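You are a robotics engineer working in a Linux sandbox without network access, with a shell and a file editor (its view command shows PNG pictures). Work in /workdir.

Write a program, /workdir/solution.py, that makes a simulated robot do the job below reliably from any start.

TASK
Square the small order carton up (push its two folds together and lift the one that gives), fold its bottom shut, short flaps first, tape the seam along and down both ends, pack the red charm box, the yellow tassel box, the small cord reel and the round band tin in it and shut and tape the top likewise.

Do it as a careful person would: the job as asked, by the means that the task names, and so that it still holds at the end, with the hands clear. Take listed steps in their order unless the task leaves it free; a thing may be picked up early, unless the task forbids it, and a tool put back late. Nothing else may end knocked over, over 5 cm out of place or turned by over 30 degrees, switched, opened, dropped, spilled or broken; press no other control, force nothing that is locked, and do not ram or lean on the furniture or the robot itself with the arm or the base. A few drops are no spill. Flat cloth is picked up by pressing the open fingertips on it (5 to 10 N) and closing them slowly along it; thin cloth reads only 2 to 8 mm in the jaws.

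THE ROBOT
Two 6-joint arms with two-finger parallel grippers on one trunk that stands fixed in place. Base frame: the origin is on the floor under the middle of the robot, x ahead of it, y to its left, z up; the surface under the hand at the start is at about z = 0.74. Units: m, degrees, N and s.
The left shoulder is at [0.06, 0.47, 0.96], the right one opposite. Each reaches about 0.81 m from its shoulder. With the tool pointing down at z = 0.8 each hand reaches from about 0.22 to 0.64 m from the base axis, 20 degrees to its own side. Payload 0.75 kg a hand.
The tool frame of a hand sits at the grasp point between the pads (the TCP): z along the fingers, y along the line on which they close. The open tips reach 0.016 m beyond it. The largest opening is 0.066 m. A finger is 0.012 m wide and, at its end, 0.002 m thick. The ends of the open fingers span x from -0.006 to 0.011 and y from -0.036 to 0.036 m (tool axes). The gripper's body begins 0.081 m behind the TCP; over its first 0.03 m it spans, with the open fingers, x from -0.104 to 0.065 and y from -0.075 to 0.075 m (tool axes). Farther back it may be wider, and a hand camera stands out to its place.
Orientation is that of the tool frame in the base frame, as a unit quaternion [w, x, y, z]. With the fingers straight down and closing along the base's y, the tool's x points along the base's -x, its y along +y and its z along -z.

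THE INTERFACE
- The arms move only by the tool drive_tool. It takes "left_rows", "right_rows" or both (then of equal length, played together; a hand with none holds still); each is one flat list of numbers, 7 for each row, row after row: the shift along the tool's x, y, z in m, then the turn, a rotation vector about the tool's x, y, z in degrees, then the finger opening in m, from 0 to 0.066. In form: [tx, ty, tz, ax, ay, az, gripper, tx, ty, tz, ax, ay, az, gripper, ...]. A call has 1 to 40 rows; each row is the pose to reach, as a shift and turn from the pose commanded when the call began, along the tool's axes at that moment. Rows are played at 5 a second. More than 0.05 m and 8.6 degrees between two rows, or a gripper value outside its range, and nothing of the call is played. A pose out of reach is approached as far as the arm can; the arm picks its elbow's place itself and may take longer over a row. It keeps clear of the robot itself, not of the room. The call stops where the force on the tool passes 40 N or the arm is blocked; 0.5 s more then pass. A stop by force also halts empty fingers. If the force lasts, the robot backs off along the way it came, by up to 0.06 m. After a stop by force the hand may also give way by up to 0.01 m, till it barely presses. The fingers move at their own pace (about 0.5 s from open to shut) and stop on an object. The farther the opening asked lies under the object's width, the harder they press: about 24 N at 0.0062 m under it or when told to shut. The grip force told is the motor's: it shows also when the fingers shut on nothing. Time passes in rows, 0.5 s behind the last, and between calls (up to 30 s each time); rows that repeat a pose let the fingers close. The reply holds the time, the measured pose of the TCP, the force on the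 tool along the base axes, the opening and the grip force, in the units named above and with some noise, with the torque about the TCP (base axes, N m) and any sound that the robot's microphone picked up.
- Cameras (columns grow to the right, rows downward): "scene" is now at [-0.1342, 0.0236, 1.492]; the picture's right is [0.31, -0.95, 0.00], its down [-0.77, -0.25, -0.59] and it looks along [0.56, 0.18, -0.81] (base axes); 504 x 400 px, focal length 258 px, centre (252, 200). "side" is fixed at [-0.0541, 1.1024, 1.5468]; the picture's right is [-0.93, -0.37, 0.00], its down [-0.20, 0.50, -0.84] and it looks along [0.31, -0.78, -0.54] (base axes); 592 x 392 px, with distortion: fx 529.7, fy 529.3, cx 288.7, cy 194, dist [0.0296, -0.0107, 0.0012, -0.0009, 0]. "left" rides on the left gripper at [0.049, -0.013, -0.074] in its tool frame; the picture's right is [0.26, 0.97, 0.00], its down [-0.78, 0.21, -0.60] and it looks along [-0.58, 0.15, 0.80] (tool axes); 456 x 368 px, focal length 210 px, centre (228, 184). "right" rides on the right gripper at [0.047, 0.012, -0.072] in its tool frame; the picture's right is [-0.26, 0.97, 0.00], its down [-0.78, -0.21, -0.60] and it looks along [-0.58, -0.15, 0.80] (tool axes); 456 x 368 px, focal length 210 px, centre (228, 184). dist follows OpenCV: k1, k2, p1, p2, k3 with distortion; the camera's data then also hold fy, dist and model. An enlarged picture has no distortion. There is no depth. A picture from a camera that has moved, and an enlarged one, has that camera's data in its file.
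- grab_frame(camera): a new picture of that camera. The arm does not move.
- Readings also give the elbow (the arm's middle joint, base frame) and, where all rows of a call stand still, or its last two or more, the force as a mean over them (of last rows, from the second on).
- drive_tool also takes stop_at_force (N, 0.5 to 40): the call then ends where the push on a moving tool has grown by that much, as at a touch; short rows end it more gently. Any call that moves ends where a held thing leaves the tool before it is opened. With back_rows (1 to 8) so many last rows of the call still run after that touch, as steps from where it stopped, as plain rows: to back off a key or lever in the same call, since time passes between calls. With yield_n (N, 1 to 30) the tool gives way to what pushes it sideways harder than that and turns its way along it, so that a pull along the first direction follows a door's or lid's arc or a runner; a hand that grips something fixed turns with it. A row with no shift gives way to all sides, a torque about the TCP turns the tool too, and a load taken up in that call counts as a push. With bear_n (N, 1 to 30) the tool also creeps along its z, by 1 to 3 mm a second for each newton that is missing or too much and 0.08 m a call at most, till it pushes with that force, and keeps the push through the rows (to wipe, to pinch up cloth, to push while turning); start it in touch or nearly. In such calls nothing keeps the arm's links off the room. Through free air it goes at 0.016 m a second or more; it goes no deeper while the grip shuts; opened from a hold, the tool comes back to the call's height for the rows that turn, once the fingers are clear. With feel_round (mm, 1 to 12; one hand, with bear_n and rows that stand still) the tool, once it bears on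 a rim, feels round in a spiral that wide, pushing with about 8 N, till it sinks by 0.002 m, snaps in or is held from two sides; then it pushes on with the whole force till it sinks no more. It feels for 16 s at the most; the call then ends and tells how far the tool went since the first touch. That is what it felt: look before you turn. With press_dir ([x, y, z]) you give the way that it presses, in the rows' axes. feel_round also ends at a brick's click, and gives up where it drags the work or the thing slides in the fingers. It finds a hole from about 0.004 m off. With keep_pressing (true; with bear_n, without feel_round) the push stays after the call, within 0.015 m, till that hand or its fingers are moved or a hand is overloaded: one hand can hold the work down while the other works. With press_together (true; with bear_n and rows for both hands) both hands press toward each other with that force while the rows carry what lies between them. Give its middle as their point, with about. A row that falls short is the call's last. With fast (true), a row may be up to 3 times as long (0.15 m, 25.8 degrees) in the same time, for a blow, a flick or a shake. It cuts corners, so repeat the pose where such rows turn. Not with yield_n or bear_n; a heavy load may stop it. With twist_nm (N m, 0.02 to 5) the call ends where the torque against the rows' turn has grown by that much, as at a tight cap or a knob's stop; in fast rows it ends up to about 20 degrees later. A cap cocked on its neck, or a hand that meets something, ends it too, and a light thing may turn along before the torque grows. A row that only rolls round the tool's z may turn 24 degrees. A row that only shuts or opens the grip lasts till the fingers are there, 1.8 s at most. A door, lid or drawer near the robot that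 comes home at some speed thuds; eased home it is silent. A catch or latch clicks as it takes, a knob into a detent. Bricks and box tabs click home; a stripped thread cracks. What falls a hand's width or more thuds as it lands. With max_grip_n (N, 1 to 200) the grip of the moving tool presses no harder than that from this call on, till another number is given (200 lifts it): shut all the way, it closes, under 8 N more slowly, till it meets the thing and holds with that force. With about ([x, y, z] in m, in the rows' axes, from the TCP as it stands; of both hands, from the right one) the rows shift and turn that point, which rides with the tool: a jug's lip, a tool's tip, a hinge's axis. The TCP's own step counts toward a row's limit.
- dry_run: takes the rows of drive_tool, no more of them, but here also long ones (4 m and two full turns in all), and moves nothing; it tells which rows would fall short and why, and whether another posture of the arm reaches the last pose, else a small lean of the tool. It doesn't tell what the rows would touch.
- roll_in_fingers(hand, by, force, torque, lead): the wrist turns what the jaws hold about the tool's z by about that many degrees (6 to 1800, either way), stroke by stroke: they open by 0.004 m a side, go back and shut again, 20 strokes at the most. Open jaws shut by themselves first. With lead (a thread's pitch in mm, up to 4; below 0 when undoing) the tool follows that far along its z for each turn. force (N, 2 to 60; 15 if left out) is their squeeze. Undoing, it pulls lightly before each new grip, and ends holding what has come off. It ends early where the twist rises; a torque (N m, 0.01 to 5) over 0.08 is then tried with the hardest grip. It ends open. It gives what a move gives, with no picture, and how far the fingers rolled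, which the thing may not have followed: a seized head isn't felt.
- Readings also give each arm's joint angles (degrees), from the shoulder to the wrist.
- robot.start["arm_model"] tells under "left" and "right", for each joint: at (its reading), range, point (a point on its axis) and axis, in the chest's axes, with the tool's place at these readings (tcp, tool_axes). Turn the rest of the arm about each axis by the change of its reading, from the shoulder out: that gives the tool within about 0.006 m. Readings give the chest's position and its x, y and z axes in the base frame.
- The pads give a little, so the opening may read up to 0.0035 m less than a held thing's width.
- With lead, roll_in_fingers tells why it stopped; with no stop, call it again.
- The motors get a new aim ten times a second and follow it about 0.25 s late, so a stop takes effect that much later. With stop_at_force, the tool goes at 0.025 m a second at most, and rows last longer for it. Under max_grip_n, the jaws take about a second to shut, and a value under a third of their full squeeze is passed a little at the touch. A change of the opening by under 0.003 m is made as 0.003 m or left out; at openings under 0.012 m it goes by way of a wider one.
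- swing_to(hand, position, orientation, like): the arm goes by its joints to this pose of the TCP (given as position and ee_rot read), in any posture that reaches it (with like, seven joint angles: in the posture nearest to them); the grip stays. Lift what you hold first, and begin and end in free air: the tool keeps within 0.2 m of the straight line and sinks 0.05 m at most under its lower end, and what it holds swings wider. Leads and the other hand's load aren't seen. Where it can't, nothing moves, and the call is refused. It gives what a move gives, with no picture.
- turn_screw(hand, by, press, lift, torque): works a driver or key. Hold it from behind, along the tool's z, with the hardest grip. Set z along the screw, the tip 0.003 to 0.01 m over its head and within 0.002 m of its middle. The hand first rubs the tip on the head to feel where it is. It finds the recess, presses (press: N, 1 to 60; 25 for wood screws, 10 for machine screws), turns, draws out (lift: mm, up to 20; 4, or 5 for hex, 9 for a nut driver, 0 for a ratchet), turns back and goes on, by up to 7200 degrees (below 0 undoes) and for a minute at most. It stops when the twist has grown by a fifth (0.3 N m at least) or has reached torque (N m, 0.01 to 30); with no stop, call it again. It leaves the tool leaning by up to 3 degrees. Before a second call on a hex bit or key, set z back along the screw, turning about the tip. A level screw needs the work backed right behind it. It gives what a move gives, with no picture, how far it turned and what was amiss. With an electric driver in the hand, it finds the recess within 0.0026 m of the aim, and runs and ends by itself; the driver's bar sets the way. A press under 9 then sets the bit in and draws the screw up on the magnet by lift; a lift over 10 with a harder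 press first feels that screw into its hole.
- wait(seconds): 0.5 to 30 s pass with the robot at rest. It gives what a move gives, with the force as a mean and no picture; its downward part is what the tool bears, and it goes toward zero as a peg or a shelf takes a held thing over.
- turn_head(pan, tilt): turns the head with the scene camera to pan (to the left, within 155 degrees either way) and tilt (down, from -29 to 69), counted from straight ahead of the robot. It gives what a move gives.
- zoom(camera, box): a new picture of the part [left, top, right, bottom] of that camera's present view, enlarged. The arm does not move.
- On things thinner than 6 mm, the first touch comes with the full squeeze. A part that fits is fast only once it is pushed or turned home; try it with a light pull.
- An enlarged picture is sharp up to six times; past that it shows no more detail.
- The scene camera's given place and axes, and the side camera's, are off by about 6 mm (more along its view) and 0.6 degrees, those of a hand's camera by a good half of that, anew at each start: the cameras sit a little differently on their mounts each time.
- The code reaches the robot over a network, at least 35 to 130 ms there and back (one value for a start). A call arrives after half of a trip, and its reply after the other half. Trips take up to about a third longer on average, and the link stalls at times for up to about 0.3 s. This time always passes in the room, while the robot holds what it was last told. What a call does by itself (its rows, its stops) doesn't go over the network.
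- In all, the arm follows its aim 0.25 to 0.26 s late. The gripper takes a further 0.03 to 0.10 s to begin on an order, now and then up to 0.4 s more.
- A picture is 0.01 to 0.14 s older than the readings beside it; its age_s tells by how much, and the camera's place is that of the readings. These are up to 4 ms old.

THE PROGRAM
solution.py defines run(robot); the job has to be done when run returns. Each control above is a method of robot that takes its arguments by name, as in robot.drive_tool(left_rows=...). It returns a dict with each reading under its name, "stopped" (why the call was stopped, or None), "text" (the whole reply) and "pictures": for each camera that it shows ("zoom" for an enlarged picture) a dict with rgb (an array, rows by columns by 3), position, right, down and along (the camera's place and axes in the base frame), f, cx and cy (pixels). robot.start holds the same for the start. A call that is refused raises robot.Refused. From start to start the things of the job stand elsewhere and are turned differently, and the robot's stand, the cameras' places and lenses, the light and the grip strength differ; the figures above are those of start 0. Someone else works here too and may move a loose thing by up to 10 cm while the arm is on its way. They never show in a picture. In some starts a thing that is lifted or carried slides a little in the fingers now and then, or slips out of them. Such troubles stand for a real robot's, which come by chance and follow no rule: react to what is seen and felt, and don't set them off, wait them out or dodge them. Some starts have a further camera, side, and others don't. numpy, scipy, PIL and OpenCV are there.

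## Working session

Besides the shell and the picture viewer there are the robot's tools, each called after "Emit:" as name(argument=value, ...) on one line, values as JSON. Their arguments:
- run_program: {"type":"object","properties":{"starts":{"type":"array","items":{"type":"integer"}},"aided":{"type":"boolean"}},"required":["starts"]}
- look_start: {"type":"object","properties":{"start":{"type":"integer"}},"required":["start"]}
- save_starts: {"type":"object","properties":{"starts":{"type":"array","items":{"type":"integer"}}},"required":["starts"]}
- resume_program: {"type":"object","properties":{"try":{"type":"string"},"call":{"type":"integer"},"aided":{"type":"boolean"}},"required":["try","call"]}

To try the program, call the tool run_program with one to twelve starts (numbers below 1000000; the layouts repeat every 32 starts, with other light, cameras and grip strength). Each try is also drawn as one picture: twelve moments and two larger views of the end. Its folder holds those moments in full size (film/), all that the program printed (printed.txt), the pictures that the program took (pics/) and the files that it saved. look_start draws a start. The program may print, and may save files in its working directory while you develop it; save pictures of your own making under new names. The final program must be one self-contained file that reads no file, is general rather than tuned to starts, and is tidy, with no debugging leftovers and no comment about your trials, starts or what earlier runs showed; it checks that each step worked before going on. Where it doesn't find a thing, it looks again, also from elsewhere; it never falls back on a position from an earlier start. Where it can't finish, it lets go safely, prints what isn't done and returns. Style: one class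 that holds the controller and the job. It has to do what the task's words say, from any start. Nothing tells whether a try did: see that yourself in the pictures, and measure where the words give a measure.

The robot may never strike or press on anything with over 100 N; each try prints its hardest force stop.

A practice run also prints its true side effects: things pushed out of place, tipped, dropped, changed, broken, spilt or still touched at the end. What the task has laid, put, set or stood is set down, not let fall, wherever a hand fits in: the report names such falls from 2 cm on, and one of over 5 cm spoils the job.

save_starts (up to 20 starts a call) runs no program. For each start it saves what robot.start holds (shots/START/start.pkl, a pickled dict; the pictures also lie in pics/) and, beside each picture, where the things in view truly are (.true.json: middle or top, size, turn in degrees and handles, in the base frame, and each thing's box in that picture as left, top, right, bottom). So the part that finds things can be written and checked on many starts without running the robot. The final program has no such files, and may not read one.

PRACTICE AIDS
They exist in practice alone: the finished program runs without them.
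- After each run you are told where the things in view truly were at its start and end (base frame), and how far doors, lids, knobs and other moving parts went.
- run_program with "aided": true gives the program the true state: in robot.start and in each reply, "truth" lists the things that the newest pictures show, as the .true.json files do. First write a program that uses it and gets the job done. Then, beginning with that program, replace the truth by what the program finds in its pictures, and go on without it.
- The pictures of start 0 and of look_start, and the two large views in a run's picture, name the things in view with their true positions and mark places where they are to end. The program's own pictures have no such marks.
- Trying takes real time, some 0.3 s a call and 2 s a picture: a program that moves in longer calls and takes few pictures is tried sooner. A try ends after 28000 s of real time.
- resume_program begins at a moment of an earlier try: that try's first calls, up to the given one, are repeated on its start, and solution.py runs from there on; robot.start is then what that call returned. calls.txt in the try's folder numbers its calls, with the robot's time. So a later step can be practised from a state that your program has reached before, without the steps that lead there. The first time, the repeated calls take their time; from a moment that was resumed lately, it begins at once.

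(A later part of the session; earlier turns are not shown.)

```bash
cd /workdir && wc -l src/*.py dev/aided.py tools/*.py && cat mka.sh
```

```text
   189 src/ctrl.py
   119 src/eye.py
   176 src/geom.py
   644 src/job.py
   192 src/see.py
   130 dev/aided.py
    19 tools/cal.py
    29 tools/chk.py
    20 tools/col.py
    20 tools/ct.py
    11 tools/cv.py
    18 tools/layouts.py
    17 tools/lg.py
    15 tools/mont.py
    71 tools/offline.py
     7 tools/pics.py
    18 tools/rect.py
    18 tools/st.py
     2 tools/sub.py
    23 tools/sum.py
    10 tools/summ.py
    11 tools/tb.py
    21 tools/vt.py
  1780 total
#!/bin/bash
# mka.sh LAST [run step]: aided build
cd /workdir; python3 - "$@" <<'P'
import sys,os
a=sys.argv[1:]
see=open('src/see.py').read()
s=open('src/geom.py').read()+open('src/eye.py').read()+open('src/job.py').read().replace('#CTRL','\n'+open('src/ctrl.py').read()).replace('#SEE',see)
s+=f'\n\nLAST={a[0]}; RESUME={(a[1],int(a[2])) if len(a)>1 else None}\n'+open('dev/aided.py').read()
open('solution.py','w').write(s)
P
python3 -m py_compile solution.py
```

```bash
cd /workdir && cat src/ctrl.py
```

```text
    # ---------------------------------------------------------------- readings and moves

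    def call(self, name, **arguments):
        try:
            reply = getattr(self.robot, name)(**arguments)
        except self.robot.Refused as refusal:
            raise Trouble(f'the robot refused {name}: {refusal}') from None
        if 'left_position' in reply:
            self.now = reply
        return reply

    def pose(self, hand):
        w, x, y, z = self.now[hand + '_ee_rot']
        return vec(*self.now[hand + '_position']), Rotation.from_quat([x, y, z, w]).as_matrix()

    def joints(self, hand):
        return posture(hand, *self.pose(hand))

    def force(self, hand):
        return vec(*self.now[hand + '_force'])

    def width(self, hand):
        return self.now[hand + '_finger_gap']

    def tip(self, hand):
        p, R = self.pose(hand)
        return p + TIP * R[:, 2]

    def rebase(self, hand):
        """Takes the measured pose as the one aimed at, as the robot does after a stop."""
        self.sent[hand] = self.pose(hand)
        self.goal[hand] = Way(*self.pose(hand))
        self.lead[hand], self.strain[hand] = np.zeros(6), np.zeros(6)

    def anchor(self, hand):
        """Books what a free hand is off its goal as an offset, which later moves make up for."""
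        (p, R), goal = self.pose(hand), self.goal[hand]
        p0, R0 = forward(hand, posture(hand, goal.p, goal.R) + self.lead[hand])
        self.offset[hand] = self.sent[hand][0] - p0 + goal.p - p, goal.R @ R.T @ self.sent[hand][1] @ R0.T

    def command(self, hand, before, q, strain):
        """The pose to command so that the arm gets from one posture to the next against friction and load."""
        change = q - before
        self.lead[hand] = np.clip(self.lead[hand] + 4 * change, -DRAG, DRAG)
        p, R = forward(hand, q + self.lead[hand] + strain)
        return p + self.offset[hand][0], self.offset[hand][1] @ R

    def subdivided(self, rows):
        """The rows, with more put in where a step is longer than the robot takes."""
        fine = []
        for last, row in zip([self.sent, *rows], rows):
            parts = int(max(max(norm(row[h][0] - last[h][0]) / 0.048, norm(rotvec(last[h][1].T @ row[h][1])) / 8.3) for h in row)) + 1
            fine += [{h: (*between(last[h], row[h], (k + 1) / parts), row[h][2]) for h in row} for k in range(parts)]
        return fine

    def play(self, tracks, bearing=None, **options):
        """Plays equally long lists of (position, orientation, opening); returns whether it got to their end."""
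        rows = [dict(zip(tracks, row)) for row in zip(*tracks.values())]
        while rows:
            rows = self.subdivided(rows)
            count = 1
            while count < min(40, len(rows)) and all(norm(rotvec(self.sent[h][1].T @ rows[count][h][1])) < 150 for h in tracks):
                count += 1
            part, rows, lists = rows[:count], rows[count:], {}
            for h in tracks:
                p0, R0 = self.sent[h]
                lists[h + '_rows'] = [round(float(v), 5) for p, R, gap in (row[h] for row in part)
                                      for v in (*(R0.T @ (p - p0)), *rotvec(R0.T @ R), np.clip(gap, 0, OPEN))]
                if bearing is not None:
                    options.update(bear_n=norm(bearing), press_dir=list(R0.T @ unit(bearing)))
            reply = self.call('drive_tool', **lists, **options)
            followed = bearing is None and 'out of reach' not in reply['text']  # otherwise the robot aims at where it is
            for h in tracks:
                self.sent[h], self.gap[h] = part[-1][h][:2] if followed else self.pose(h), part[-1][h][2]
            if reply['stopped']:
                for h in tracks:
                    self.rebase(h)
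                if 'held thing' in reply['stopped'] and not any(self.held[h] for h in tracks):
                    return False
                raise Trouble(reply['stopped'].split(';')[0])
        return True

    def go(self, step=0.03, hold=0, left=None, right=None, **options):
        """Moves one hand or both in straight lines through waypoints, by about step per row."""
        ways = {h: [w] if isinstance(w, Way) else list(w) for h, w in (('left', left), ('right', right)) if w}
        tracks = {h: [] for h in ways}
        at = {h: posture(h, *self.goal[h][:2]) for h in ways}
        for k in range(max(map(len, ways.values()))):
            to = {h: w[min(k, len(w) - 1)] for h, w in ways.items()}
            count = int(max(max(norm(to[h].p - self.goal[h].p) / step, norm(rotvec(self.goal[h].R.T @ to[h].R)) / 6.5) for h in ways) - 1e-3) + 1
            for h, way in to.items():
                strain = np.zeros(6)
                if way.force is not None:
                    q = posture(h, way.p, way.R)
                    strain = np.degrees(torques(h, q, way.force, way.at) / STIFFNESS)
                    strain *= MOST_STRAIN / max(MOST_STRAIN, norm(forward(h, q + strain)[0] - way.p))
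                gap = (tracks[h][-1][2] if tracks[h] else self.gap[h]) if way.gap is None else way.gap
                for s in np.arange(1, count + 1) / count:
                    q = posture(h, *between(self.goal[h], way, s))
                    q = np.clip(at[h] + wrap(q - at[h]), LOWEST - vec(2, 5, 4, 3, 12, 2), HIGHEST + 1)
                    tracks[h].append((*self.command(h, at[h], q, self.strain[h] + s * (strain - self.strain[h])), gap))
                    at[h] = q
                self.goal[h], self.strain[h] = way, strain
        return self.play({h: t + t[-1:] * hold for h, t in tracks.items()}, **options)

    def settle(self, *hands, tolerance=0.002):
        """Brings free hands exactly to their goals."""
        for _ in range(2):
            off = [h for h in hands if norm(self.pose(h)[0] - self.goal[h].p) > tolerance]
            for h in off:
                self.anchor(h)
            if off:
                self.go(**{h: self.goal[h] for h in off})

    def grip(self, hand, gap, **options):
        goal = self.goal[hand]
        return self.go(hold=2, **{hand: goal._replace(gap=gap)}, **options)

    def press(self, hand, force, rows=7, **options):
        """Creeps down till the hand bears on something with this force."""
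        self.go(hold=rows, bearing=-force * Z, **{hand: self.goal[hand]}, **options)
        self.rebase(hand)

    def travel(self, hand, way):
        """Moves a free hand to a waypoint by its joints, round whatever is in the way."""
        end = posture(hand, way.p, way.R)
        if slack(end) < -3:
            raise Trouble(f'the {hand} hand cannot reach its place')
        if way.gap is not None:
            self.gap[hand] = way.gap
        chain = self.route(hand, posture(hand, *self.goal[hand][:2]), end)
        if chain is None:
            raise Trouble(f'the {hand} hand has no free way')
        track = []
        for a, b in zip(chain, chain[1:]):
            p, R = forward(hand, np.linspace(a, b, 21))
            speed = max(np.linalg.norm(np.diff(p, axis=0), axis=1).max() / 0.038, np.abs(b - a).max() / 200,
                        np.linalg.norm(rotvec(R[:-1].transpose(0, 2, 1) @ R[1:]), axis=1).max() / 7)
            qs = np.linspace(a, b, int(20 * speed) + 2)
            track += [(*self.command(hand, q0, q1, 0), self.gap[hand]) for q0, q1 in zip(qs, qs[1:])]
        self.goal[hand], self.strain[hand] = Way(way.p, way.R), np.zeros(6)
        self.play({hand: track + track[-1:]})
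        self.anchor(hand)

    def balls(self, hand):
        return np.vstack([hand_shape(self.gap[hand]), *(LOAD[self.held[hand].name] if self.held[hand] else [])])

    def clearance(self, hand, qs, boxes):
        """How far each of these postures keeps from the boxes and from the other arm."""
        centres, radii = arm_shape(hand, qs, self.balls(hand))
        others, sizes = arm_shape(OTHER[hand], self.joints(OTHER[hand]), self.balls(OTHER[hand]))
        apart = (np.linalg.norm(centres[:, :, None] - others[0], axis=-1) - sizes).min(-1)
        for box in boxes:
            apart = np.minimum(apart, box_distance(centres, box))
        return (apart - radii).min(-1)

    def route(self, hand, start, end, margin=0.035):
        """The shortest chain of postures found from start to end that keeps clear of everything."""
        boxes = self.obstacles()
        ends = [(forward(hand, q), min(margin, self.clearance(hand, q, boxes)[0]) - 0.003) for q in (start, end)]

        def free(chain):
            qs = np.vstack([np.linspace(a, b, int(np.abs(b - a).max() / 3) + 2) for a, b in zip(chain, chain[1:])])
            gone = np.cumsum(np.abs(np.diff(qs, axis=0, prepend=qs[:1])) @ vec(8, 8, 6, 2, 3, 2) / 1000)
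            need = np.minimum(margin, np.minimum(ends[0][1] + 0.1 * gone, ends[1][1] + 0.1 * (gone[-1] - gone)))
            reach = np.linalg.norm((links(hand, qs)[1] - shoulder(hand))[:, :2], axis=1)
            return reach.min() >= min(0.14, reach[0], reach[-1]) - 0.01 and (self.clearance(hand, qs, boxes) >= need).all()

        def length(chain):
            return sum(np.max(np.abs(b - a) * vec(1.5, 1.5, 1.5, 1, 1, 1)) for a, b in zip(chain, chain[1:]))

        def near(p, R, size):
            away = unit(shoulder(hand) - p) * rng.random() + Z * rng.random() - R[:, 2] * rng.random() + 0.4 * rng.normal(size=3)
            return posture(hand, p + size * rng.random() * unit(away), R)

        if free([start, end]):
            return [start, end]
        rng, best = np.random.default_rng(0), None
        for attempt in range(1500):
            if best and attempt > 250:
                break
            size = 0.15 + 0.25 * rng.random()
            vias = [near(*pose, size) for pose, _ in ends]
            middle = (vias[0] + vias[1]) / 2 + rng.normal(size=6) * vec(20, 15, 15, 15, 15, 15) + vec(15 * SIDE[hand], -15, 0, 0, 0, 0)
            vias = [vias[:1], vias[1:], vias, [middle], [vias[0], middle, vias[1]]][attempt % 5]
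            chain = [start, *vias, end]
            if min(map(slack, vias)) >= 0 and (not best or length(chain) < length(best)) and free(chain):
                best = chain
        return best
```

```bash
cd /workdir && sed -n 1,330p src/job.py
```

```text
DOWN = aim(0, 0, 180)
FOLD = 0.205  # half the length of the flat carton
END, WALL = 0.122, 0.0868  # half the outer length and width of the squared carton
RIM = {'bottom': 0.927, 'top': 0.843}  # height of the walls' upper edge, by the side that is up
FOLDING = vec(0.385, 0.025, 0), 100.0  # where the carton stands, and its yaw
TAPING = (vec(0.385, -0.085, 0), 148.0), (vec(0.38, -0.095, 0), 144.0), (vec(0.375, -0.1, 0), 139.0)
RED, YELLOW, REEL, TIN, GUN = 'red charm box', 'yellow tassel box', 'small cord reel', 'round band tin', 'tape gun'
SIZE = {RED: vec(0.11, 0.052, 0.036), YELLOW: vec(0.125, 0.045, 0.032), REEL: vec(0.054, 0.054, 0.038),
        TIN: vec(0.054, 0.054, 0.03), GUN: vec(0.307, 0.125, 0.058)}
HAND = {RED: 'left', YELLOW: 'left', REEL: 'right', TIN: 'right', GUN: 'right'}
GRASP_HEIGHT = 0.027
# The tape gun's axes run from handle to roller, to the left and up, as it lies on the table.
ROLL = vec(0.0345, 0.009, 0)  # from the middle of the gun
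ROLLER = vec(0.1415, -0.053, 0)
HANDLE = vec(-0.039, -0.017, 0)
GUN_TOOL = frame(vec(sin(50), 0, -cos(50)), -Y)  # the hand, once the gun has sagged against it
GUN_TCP = vec(-0.19, 0.0353, -0.008)  # from the roller
GUN_LEVEL = 0.77
SHAPE = {**{name: [cuboid((*-SIZE[name][:2] / 2, TABLE), (*SIZE[name][:2] / 2, TABLE + SIZE[name][2]))] for name in (RED, YELLOW)},
         REEL: [drum(0.027, 0.776, 0.778), drum(0.023, 0.742, 0.776), drum(0.027, 0.74, 0.742)], TIN: [drum(0.023, 0.77, 0.77)],
         GUN: [drum(0.0545, 0.746, 0.794, ROLL), drum(0.0125, 0.746, 0.794, ROLLER), cuboid((-0.1535, -0.0275, 0.751), (-0.0315, -0.0065, 0.787)),
               np.array([(x, y, z) for x, y in ((0.083, 0.034), (0.131, -0.059)) for z in (0.746, 0.794)])]}
TINT = {RED: ['red'], YELLOW: ['yellow'], REEL: ['white', 'red'], TIN: ['blue'], GUN: ['red', 'orange', 'yellow']}
LOAD = {name: [(x * (SIZE[name][0] - 0.05) / 2, 0, 0.005, 0.032) for x in (-1, 0, 1)] for name in (RED, YELLOW, REEL, TIN)}
LOAD[GUN] = [(*GUN_TOOL.T @ (vec(x, y, 0) - GUN_TCP), radius) for x, y, radius in ((0, 0, 0.035), (-0.05, 0.02, 0.04), (-0.107, 0.062, 0.06), (-0.28, 0.036, 0.025))]
PACKING = {YELLOW: (0.03, 0.036, 0, 22), RED: (0.03, -0.028, 0, -8), TIN: (0.064, -0.028, 0.036, 0), REEL: (0.002, -0.028, 0.036, 0)}  # u, n, height, lean
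PLATFORM = cuboid((-0.1, -0.7, 0.83), (0.186, 0.7, 0.83))
SPRUNG = 53.0  # the angle to which a folded long flap springs back
FLAT = 4.0  # the angle between the walls of the flat carton


def bending(angle):
    """The force that folds a long flap, by its angle."""
    return np.interp(angle, [-30, 0, 10, 35, 60], [3, 6, 9.5, 9.5, 7])


class Job:
    """Squares, shuts, tapes and packs the carton. Its axes are u, along it to the left, and n, across it and away."""

    def __init__(self, robot):
        self.robot, self.now = robot, robot.start
        self.sent, self.goal, self.lead, self.strain = {}, {}, {}, {}
        self.offset = {hand: (np.zeros(3), np.eye(3)) for hand in HANDS}
        for hand in HANDS:
            self.rebase(hand)
        self.gap = {hand: OPEN for hand in HANDS}
        self.held = {hand: None for hand in HANDS}
        self.miss = {}  # how far, in its own axes, a hand was found to lie from where it reads
        self.failures = 0  # of the present step
        self.pressing = False  # whether the left hand keeps the flaps shut
        self.mount = {camera: np.zeros(6) for camera in ('scene', *HANDS)}
        self.stance, self.centre, self.yaw = 'lying', vec(0.42, 0, TABLE), 90.0
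        self.skew, self.flaps = FLAT, (0, 0, 0)  # the angles of the walls, and of the near, far and short flaps
        self.things = {}  # middle and yaw of what lies on the table
        self.leaflet = block((0.6, -0.45, 0.7), (1.0, 0.35, 1.05))
        self.edge, self.wall = 0.22, -0.6  # x of the table's near edge, and y of the wall on its right
        self.taping, self.gun_tcp = TAPING[0], GUN_TCP
#CTRL
    def obstacles(self):
        boxes = [block((0.15, -1, 0), (1.2, 1, TABLE)), block((-0.4, -0.7, 0), (0.18, 0.7, 0.83)), self.leaflet,
                 block((0.6, 0.25, 0.7), (0.9, 0.65, 0.88)), block((-0.5, -1.5, 0), (1.2, self.wall, 2))]
        half = np.abs(carton(self.stance, self.skew, self.flaps[0] if self.flaps[0] < 0 else -6) - TABLE * Z).max((0, 1))
        boxes.append((vec(*self.centre[:2], TABLE), turn(Z, self.yaw), half))
        return boxes + [(middle, turn(Z, yaw), SIZE[name] / 2) for name, (middle, yaw) in self.things.items()]

    def both(self, ways, **options):
        """Moves both hands through a list of (left, right) waypoints."""
        return self.go(left=[w[0] for w in ways], right=[w[1] for w in ways], **options)

    def off_goal(self, hand):
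        return self.pose(hand)[0] - self.goal[hand].p

    def free_hands(self):
        return [hand for hand in HANDS if not self.held[hand] and not (hand == 'left' and self.pressing)]

    def park(self, *hands):
        for hand in hands:
            home = Way(vec(0.33, 0.4 * SIDE[hand], 1.12), DOWN)
            if norm(self.goal[hand].p - home.p) > 0.01:
                self.travel(hand, home)

    def at(self, along, across, up=0.0):
        return self.centre + heading(self.yaw) * along + heading(self.yaw - 90) * across + Z * up

    def approach(self, ways):
        """Brings both hands to the waypoints that a function gives for the carton, following it if it has been moved."""
        for _ in range(3):
            for hand, way in zip(HANDS, ways()):
                self.travel(hand, way)
            before = self.centre, self.yaw, self.skew
            if not self.sight_carton() or norm(self.centre - before[0]) < 0.015 and abs(self.yaw - before[1]) < 5:
                self.centre, self.yaw, self.skew = before
                return
        raise Trouble('the carton does not stay where it is')

    def retreat(self):
        """Lets go of everything: puts back what the hands hold, and draws them back along their fingers."""
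        self.pressing = False
        for hand in HANDS:
            self.rebase(hand)
            p, R = self.pose(hand)
            if self.held[hand] and self.width(hand) < 0.01:
                self.things[self.held[hand].name], self.held[hand] = self.held[hand].place, None
            if self.clearance(hand, self.joints(hand), self.obstacles())[0] < 0.02:
                back = 0.1 * Z if self.held[hand] else 0.03 * Z - 0.06 * R[:, 2]
                self.go(step=0.015, **{hand: Way(p + back, R)})
        self.park(*self.free_hands())
        for hand in HANDS:
            if self.held[hand]:
                self.put_back(hand)
                self.park(hand)

    def attempt(self, step, tries=3):
        """Does a step; where it fails, the hands let go and it begins anew."""
        for self.failures in range(tries):
            try:
                return step()
            except Trouble as trouble:
                self.note('trouble', str(trouble))
                if self.failures == tries - 1:
                    raise
                self.retreat()
                if self.things:
                    self.find_carton()
#SEE
    # ---------------------------------------------------------------- squaring

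    def pusher(self, tip, tilt, force=None):
        """The left fingertips, side by side against the left fold."""
        return tip_at(tip, turn(Z, self.yaw - 90) @ turn(X, -tilt) @ frame(-Z, X), 0.04, force)

    def lifter(self, tip, swivel, tilt, force=None):
        """The lower right fingertip against the right fold; unswivelled, the upper one reaches over the carton."""
        R = turn(Z, self.yaw - 90 + swivel) @ turn(X, tilt) @ DOWN
        return Way(tip - TIP * R[:, 2] + R[:, 1] * OPEN / 2 + heading(self.yaw) * 0.008 * sin(swivel), R, OPEN, force, tip)

    def lifter_tip(self):
        return self.tip('right') - self.pose('right')[1][:, 1] * OPEN / 2

    def touch_table(self, hand, tip):
        """Lowers a hand till it bears on the table; returns the height that its fingertip then reads."""
        for _ in range(2):
            self.press(hand, 4, rows=11)
            self.note('touch', tip()[2])
            if tip()[2] < TABLE + 0.012:
                return tip()[2] - TABLE
        raise Trouble(f'the {hand} hand did not get down to the table')

    def flatten(self):
        """Presses a half open carton flat again."""
        def on_top(up, force=0.0):
            return tip_at(self.at(-0.04, 0, up), aim(self.yaw, 20, 180), OPEN, -force * Z)

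        self.travel('right', on_top(0.05 + 0.173 * sin(self.skew)))
        self.go(step=0.012, right=on_top(0.014, 6))
        self.call('wait', seconds=12)
        self.go(right=on_top(0.12))
        self.skew = FLAT
        self.find_carton()

    def square(self):
        """Pushes the folds together, lifts the right one and bends the walls past square, so that they spring back to it."""
        def beside(up):
            return self.pusher(self.at(FOLD + 0.022, 0, up), 16), self.lifter(self.at(-FOLD - 0.018, 0, up), -85, 22)

        if self.skew > 70:
            return
        if self.skew > 8:
            self.flatten()
        self.approach(partial(beside, 0.08))
        self.both([beside(0.05), beside(0.02)])
        self.settle(*HANDS)
        ground = self.touch_table('left', partial(self.tip, 'left')), self.touch_table('right', self.lifter_tip)
        u = heading(self.yaw)
        self.both([(self.pusher(self.at(FOLD + 0.008, 0, ground[0]), 16, -push * u - (1 + push / 7) * Z),
                    self.lifter(self.at(-FOLD - 0.002, 0, ground[1]), -85, 22, push * u - 3 * Z)) for push in range(0, 15, 2)], step=0.006, hold=2)
        left, right = (self.tip('left') - self.centre) @ u, (self.lifter_tip() - self.centre) @ u + 0.008
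        self.note('folds', left, right, ground)
        if abs(left - right - 2 * FOLD - 0.008) > 0.022:
            raise Trouble('the fingertips missed the folds')
        slide = np.clip(self.at(left - 0.125, 0)[1] - 0.01, 0, 0.18)

        def opened(angle):
            shift = np.interp(angle, [22, 65], [0, -slide])
            tilt = np.interp(angle, [48, 85], [16, 46])
            across, down = unit(vec(0.24 + 0.17 * cos(angle), 0.17 * sin(angle)))
            push = min(20, 3.4 / (sin(angle) * across - cos(angle) * down))
            rise = 0.006 * (sin(tilt) - sin(16)) + np.interp(angle, [15, 25], [0, 0.002])
            fold = self.at(right + shift + 0.17 * (1 - cos(angle)), 0, ground[1] + 0.17 * sin(angle) + np.interp(angle, [40, 85], [0.002, -0.018]))
            return (self.pusher(self.at(left + shift, 0, ground[0] + rise), tilt, -push * across * u + Z * np.interp(angle, [15, 25], [-2, 0])),
                    self.lifter(fold, np.interp(angle, [25, 70], [-85, 0]), np.interp(angle, [60, 85], [22, 30]), push * (across * u - down * Z)))

        for angles in ((6, 12, 17, 22), (30, 40, 50), (60, 70, 78, 85)):
            self.both([opened(a) for a in angles], step=0.012, hold=1)
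            self.note('opened', angles[-1])
            if abs((self.off_goal('left') - self.off_goal('right')) @ u) > 0.03:
                raise Trouble('a fingertip slipped off its fold')
        self.press('right', 8, keep_pressing=True)
        self.go(step=0.02, left=[moved(self.goal['left'], shift) for shift in (0.02 * u + 0.015 * Z, 0.13 * u + 0.2 * Z)])
        self.rebase('right')
        corner = self.lifter_tip() + 0.005 * u
        height = corner[2] - TABLE - 0.002

        def leaning(angle, up):
            return self.lifter(corner - u * height * cos(angle) + Z * (height * (sin(angle) - 1) + up), 0, np.interp(angle, [114, 140], [30, 35]))

        self.centre, self.skew = self.at(left - slide - 0.12, 0), 86
        self.go(step=0.01, hold=1, right=[leaning(a, -0.004) for a in (96, 102, 108, 114, 122, 130, 139)])
        self.note('leaning')
        self.call('wait', seconds=10)
        self.go(step=0.015, right=[leaning(a, 0.01) for a in range(130, 60, -10)] + [moved(leaning(70, 0.05), -0.05 * u)])
        self.find_carton()
        if self.skew < 70:
            raise Trouble('the carton sank back')

    # ---------------------------------------------------------------- carrying the carton

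    @staticmethod
    def clamp(middle, yaw, roll, left_tilt, right_tilt, right_roll, gap, force=0.0, out=0.0, twist=0.0):
        """Fingertips against both ends: the open left ones steer the carton, and the shut right ones are its pivot."""
        u = heading(yaw)
        reach = u * (END + 0.003 + out)
        return (tip_at(middle + reach, turn(Z, twist) @ turn(u, roll) @ aim(yaw + 180, left_tilt, 180), gap, -force * u),
                tip_at(middle - reach, aim(yaw, right_tilt, right_roll), 0.0, force * u))

    def carry(self, force, path, stance, flaps, place):
        """Clamps the carton by its ends and takes it along a path of the clamp, after which it has a new stance, flaps and place."""
        def check_clamp():
            self.note('clamped')
            if abs(norm(self.tip('left') - self.tip('right')) - 2 * END - 0.008) > 0.025:
                raise Trouble('the hands do not hold the carton by its ends')

        self.approach(lambda: self.clamp(path()[0][0] + 0.03 * Z, *path()[0][1:], out=0.035))
        poses = path()
        first, last, twist = poses[0], poses[-1], 0
        self.both([self.clamp(*first, out=0.02)])
        self.settle(*HANDS)
        self.both([self.clamp(*first, force=force)], step=0.005, hold=2)
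        for pair in zip(poses, poses[1:]):
            check_clamp()
            self.both([self.clamp(*[a + (b - a) * s for a, b in zip(*pair)], force=force) for s in np.arange(1, 7) / 6], step=0.02)
        self.stance, self.flaps, self.centre, self.yaw, self.skew = stance, flaps, vec(*place[:2], RIM[stance]), last[1], 90
        check_clamp()
        down = last[0] - 0.004 * Z, *last[1:]
        for _ in range(4):
            self.both([self.clamp(*down, force=6, twist=twist)], step=0.005, hold=2)
            if stance == 'top' or flaps[2] or not self.sight_carton() or abs(self.skew - 90) < 1.5:
                break
            twist = np.clip(twist + self.skew - 90, -18, 18)  # the left wall turns with the left hand, which trues the corners
        self.both([self.clamp(*pose, out=out, twist=twist) for pose, out in ((last, 0.01), (last, 0.03), ((last[0] + 0.03 * Z, *last[1:]), 0.04))], step=0.012)
        self.find_carton()

    def stand_up(self):
        """Rolls the lying carton a quarter turn onto its top flaps, or trues it where it stands on them."""
        def path():
            if self.stance == 'bottom':
                return [(self.at(0, 0.02, -0.05), self.yaw, 180, 108, 80), (place + 0.877 * Z + heading(yaw - 90) * 0.02, yaw, 180, 108, 80)]
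            start, end = self.at(0, 0, 0.1235), place + 0.877 * Z + heading(yaw - 90) * 0.035
            return [(start, self.yaw, 90, 90, 78), (start + 0.13 * Z, self.yaw, 90, 90, 82), (end + 0.09 * Z, yaw, 180, 90, 82), (end, yaw, 180, 108, 80)]

        place, yaw = FOLDING
        self.carry(10, lambda: [(*pose, -90, 0.06) for pose in path()], 'bottom', self.flaps, place)

    def slide(self, place, yaw):
        """Slides the standing carton along the table and turns it, till it stands at a place."""
        def pose(centre, yaw):
            return vec(*centre[:2], RIM[self.stance] - 0.02) - heading(yaw - 90) * 0.02, yaw, 0, 6, 6, 180, 0.06

        for _ in range(3):
            if norm((self.centre - place)[:2]) < 0.014 and abs(self.yaw - yaw) < 4.5:
                return
            self.carry(8, lambda: [pose(self.centre, self.yaw), pose(place, self.yaw), pose(place, yaw)], self.stance, self.flaps, place)

    def turn_over(self):
        """Turns the carton from its top flaps onto its taped bottom."""
        def path():
            start, high = self.at(0, 0, -0.075), place + 0.96 * Z
            poses = [(start, self.yaw, 180, 112, 78), (start + 0.07 * Z, self.yaw, 180, 100, 82), (high, yaw, 180, 90, 82),
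                     (high, yaw, 90, 90, 82), (high, yaw - 5, 0, 90, 82), (place + 0.816 * Z, yaw - 5, 0, 79, 63)]
            return [(*pose, pose[2] - 90, 0.035) for pose in poses]

        place, yaw = FOLDING
        if self.stance == 'bottom':
            self.slide(self.taping[0], yaw)
            self.carry(12, path, 'top', (0, 0, 0), place)

    # ---------------------------------------------------------------- flaps

    def fold_short_flaps(self):
        """Each hand braces an end wall with one finger and bends its flap in with the other, far enough for it to stay flat."""
        def astride(hand, tilt, gap, out, up):
            R = aim(self.yaw + 90 + 90 * SIDE[hand], tilt, 90 * SIDE[hand])
            return tip_at(self.at(SIDE[hand] * (END + out), 0, up) + R[:, 1] * np.sign(R[2, 1]) * gap / 2, R, gap)

        def pair(*pose):
            return [astride(hand, *pose) for hand in HANDS]

        if self.stance == 'bottom' and abs(self.skew - 90) > 3.5:
            self.stand_up()
        self.approach(partial(pair, 50, OPEN, 0.06, 0))
        bent = pair(35, OPEN, 0.004, -0.04)
        self.both([pair(50, OPEN, 0.04, -0.005), pair(50, OPEN, 0.004, -0.015), bent], step=0.012, hold=1)
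        self.note('shorts in')
        jammed = max(self.off_goal(hand)[2] for hand in HANDS) > 0.014
        if not jammed:
            free = HANDS if self.stance == 'bottom' else ('right',)  # the packed things lie under the left top flap
            for gap in (0.045, 0.02):
                for _ in range(2):
                    if self.go(step=0.008, hold=4, **{hand: astride(hand, 28, gap, 0.003, -0.05) for hand in free}):
                        break
            self.note('shorts bent')
            self.call('wait', seconds=12)
            self.flaps = *self.flaps[:2], 92
        self.both([bent, pair(50, OPEN, 0.01, 0), pair(50, OPEN, 0.04, 0.03)], step=0.015)
        if jammed:
            raise Trouble('the short flaps jam')
        self.find_carton()

    def on_flap(self, side, along, angle, R, force=0.0, radius=0.071, out=0.003):
        """Shut fingertips on the outer face of the far (side 1) or near (-1) long flap, folded in by this angle.

        While the flap stands upright they also drag it down, which keeps the carton from tipping."""
        outward = side * heading(self.yaw - 90)
        edge, face = Z * cos(angle) - outward * sin(angle), outward * cos(angle) + Z * sin(angle)
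        drag = np.interp(angle, [0, 15, 30, 55], [0, 0.45, 0.45, 0]) if force > 0 and radius > 0 else 0
        return tip_at(self.at(along, side * WALL, 0.002) + edge * radius + face * out, R, 0.0, -force * (face + drag * Z))

    def flap_is_down(self, pusher):
```

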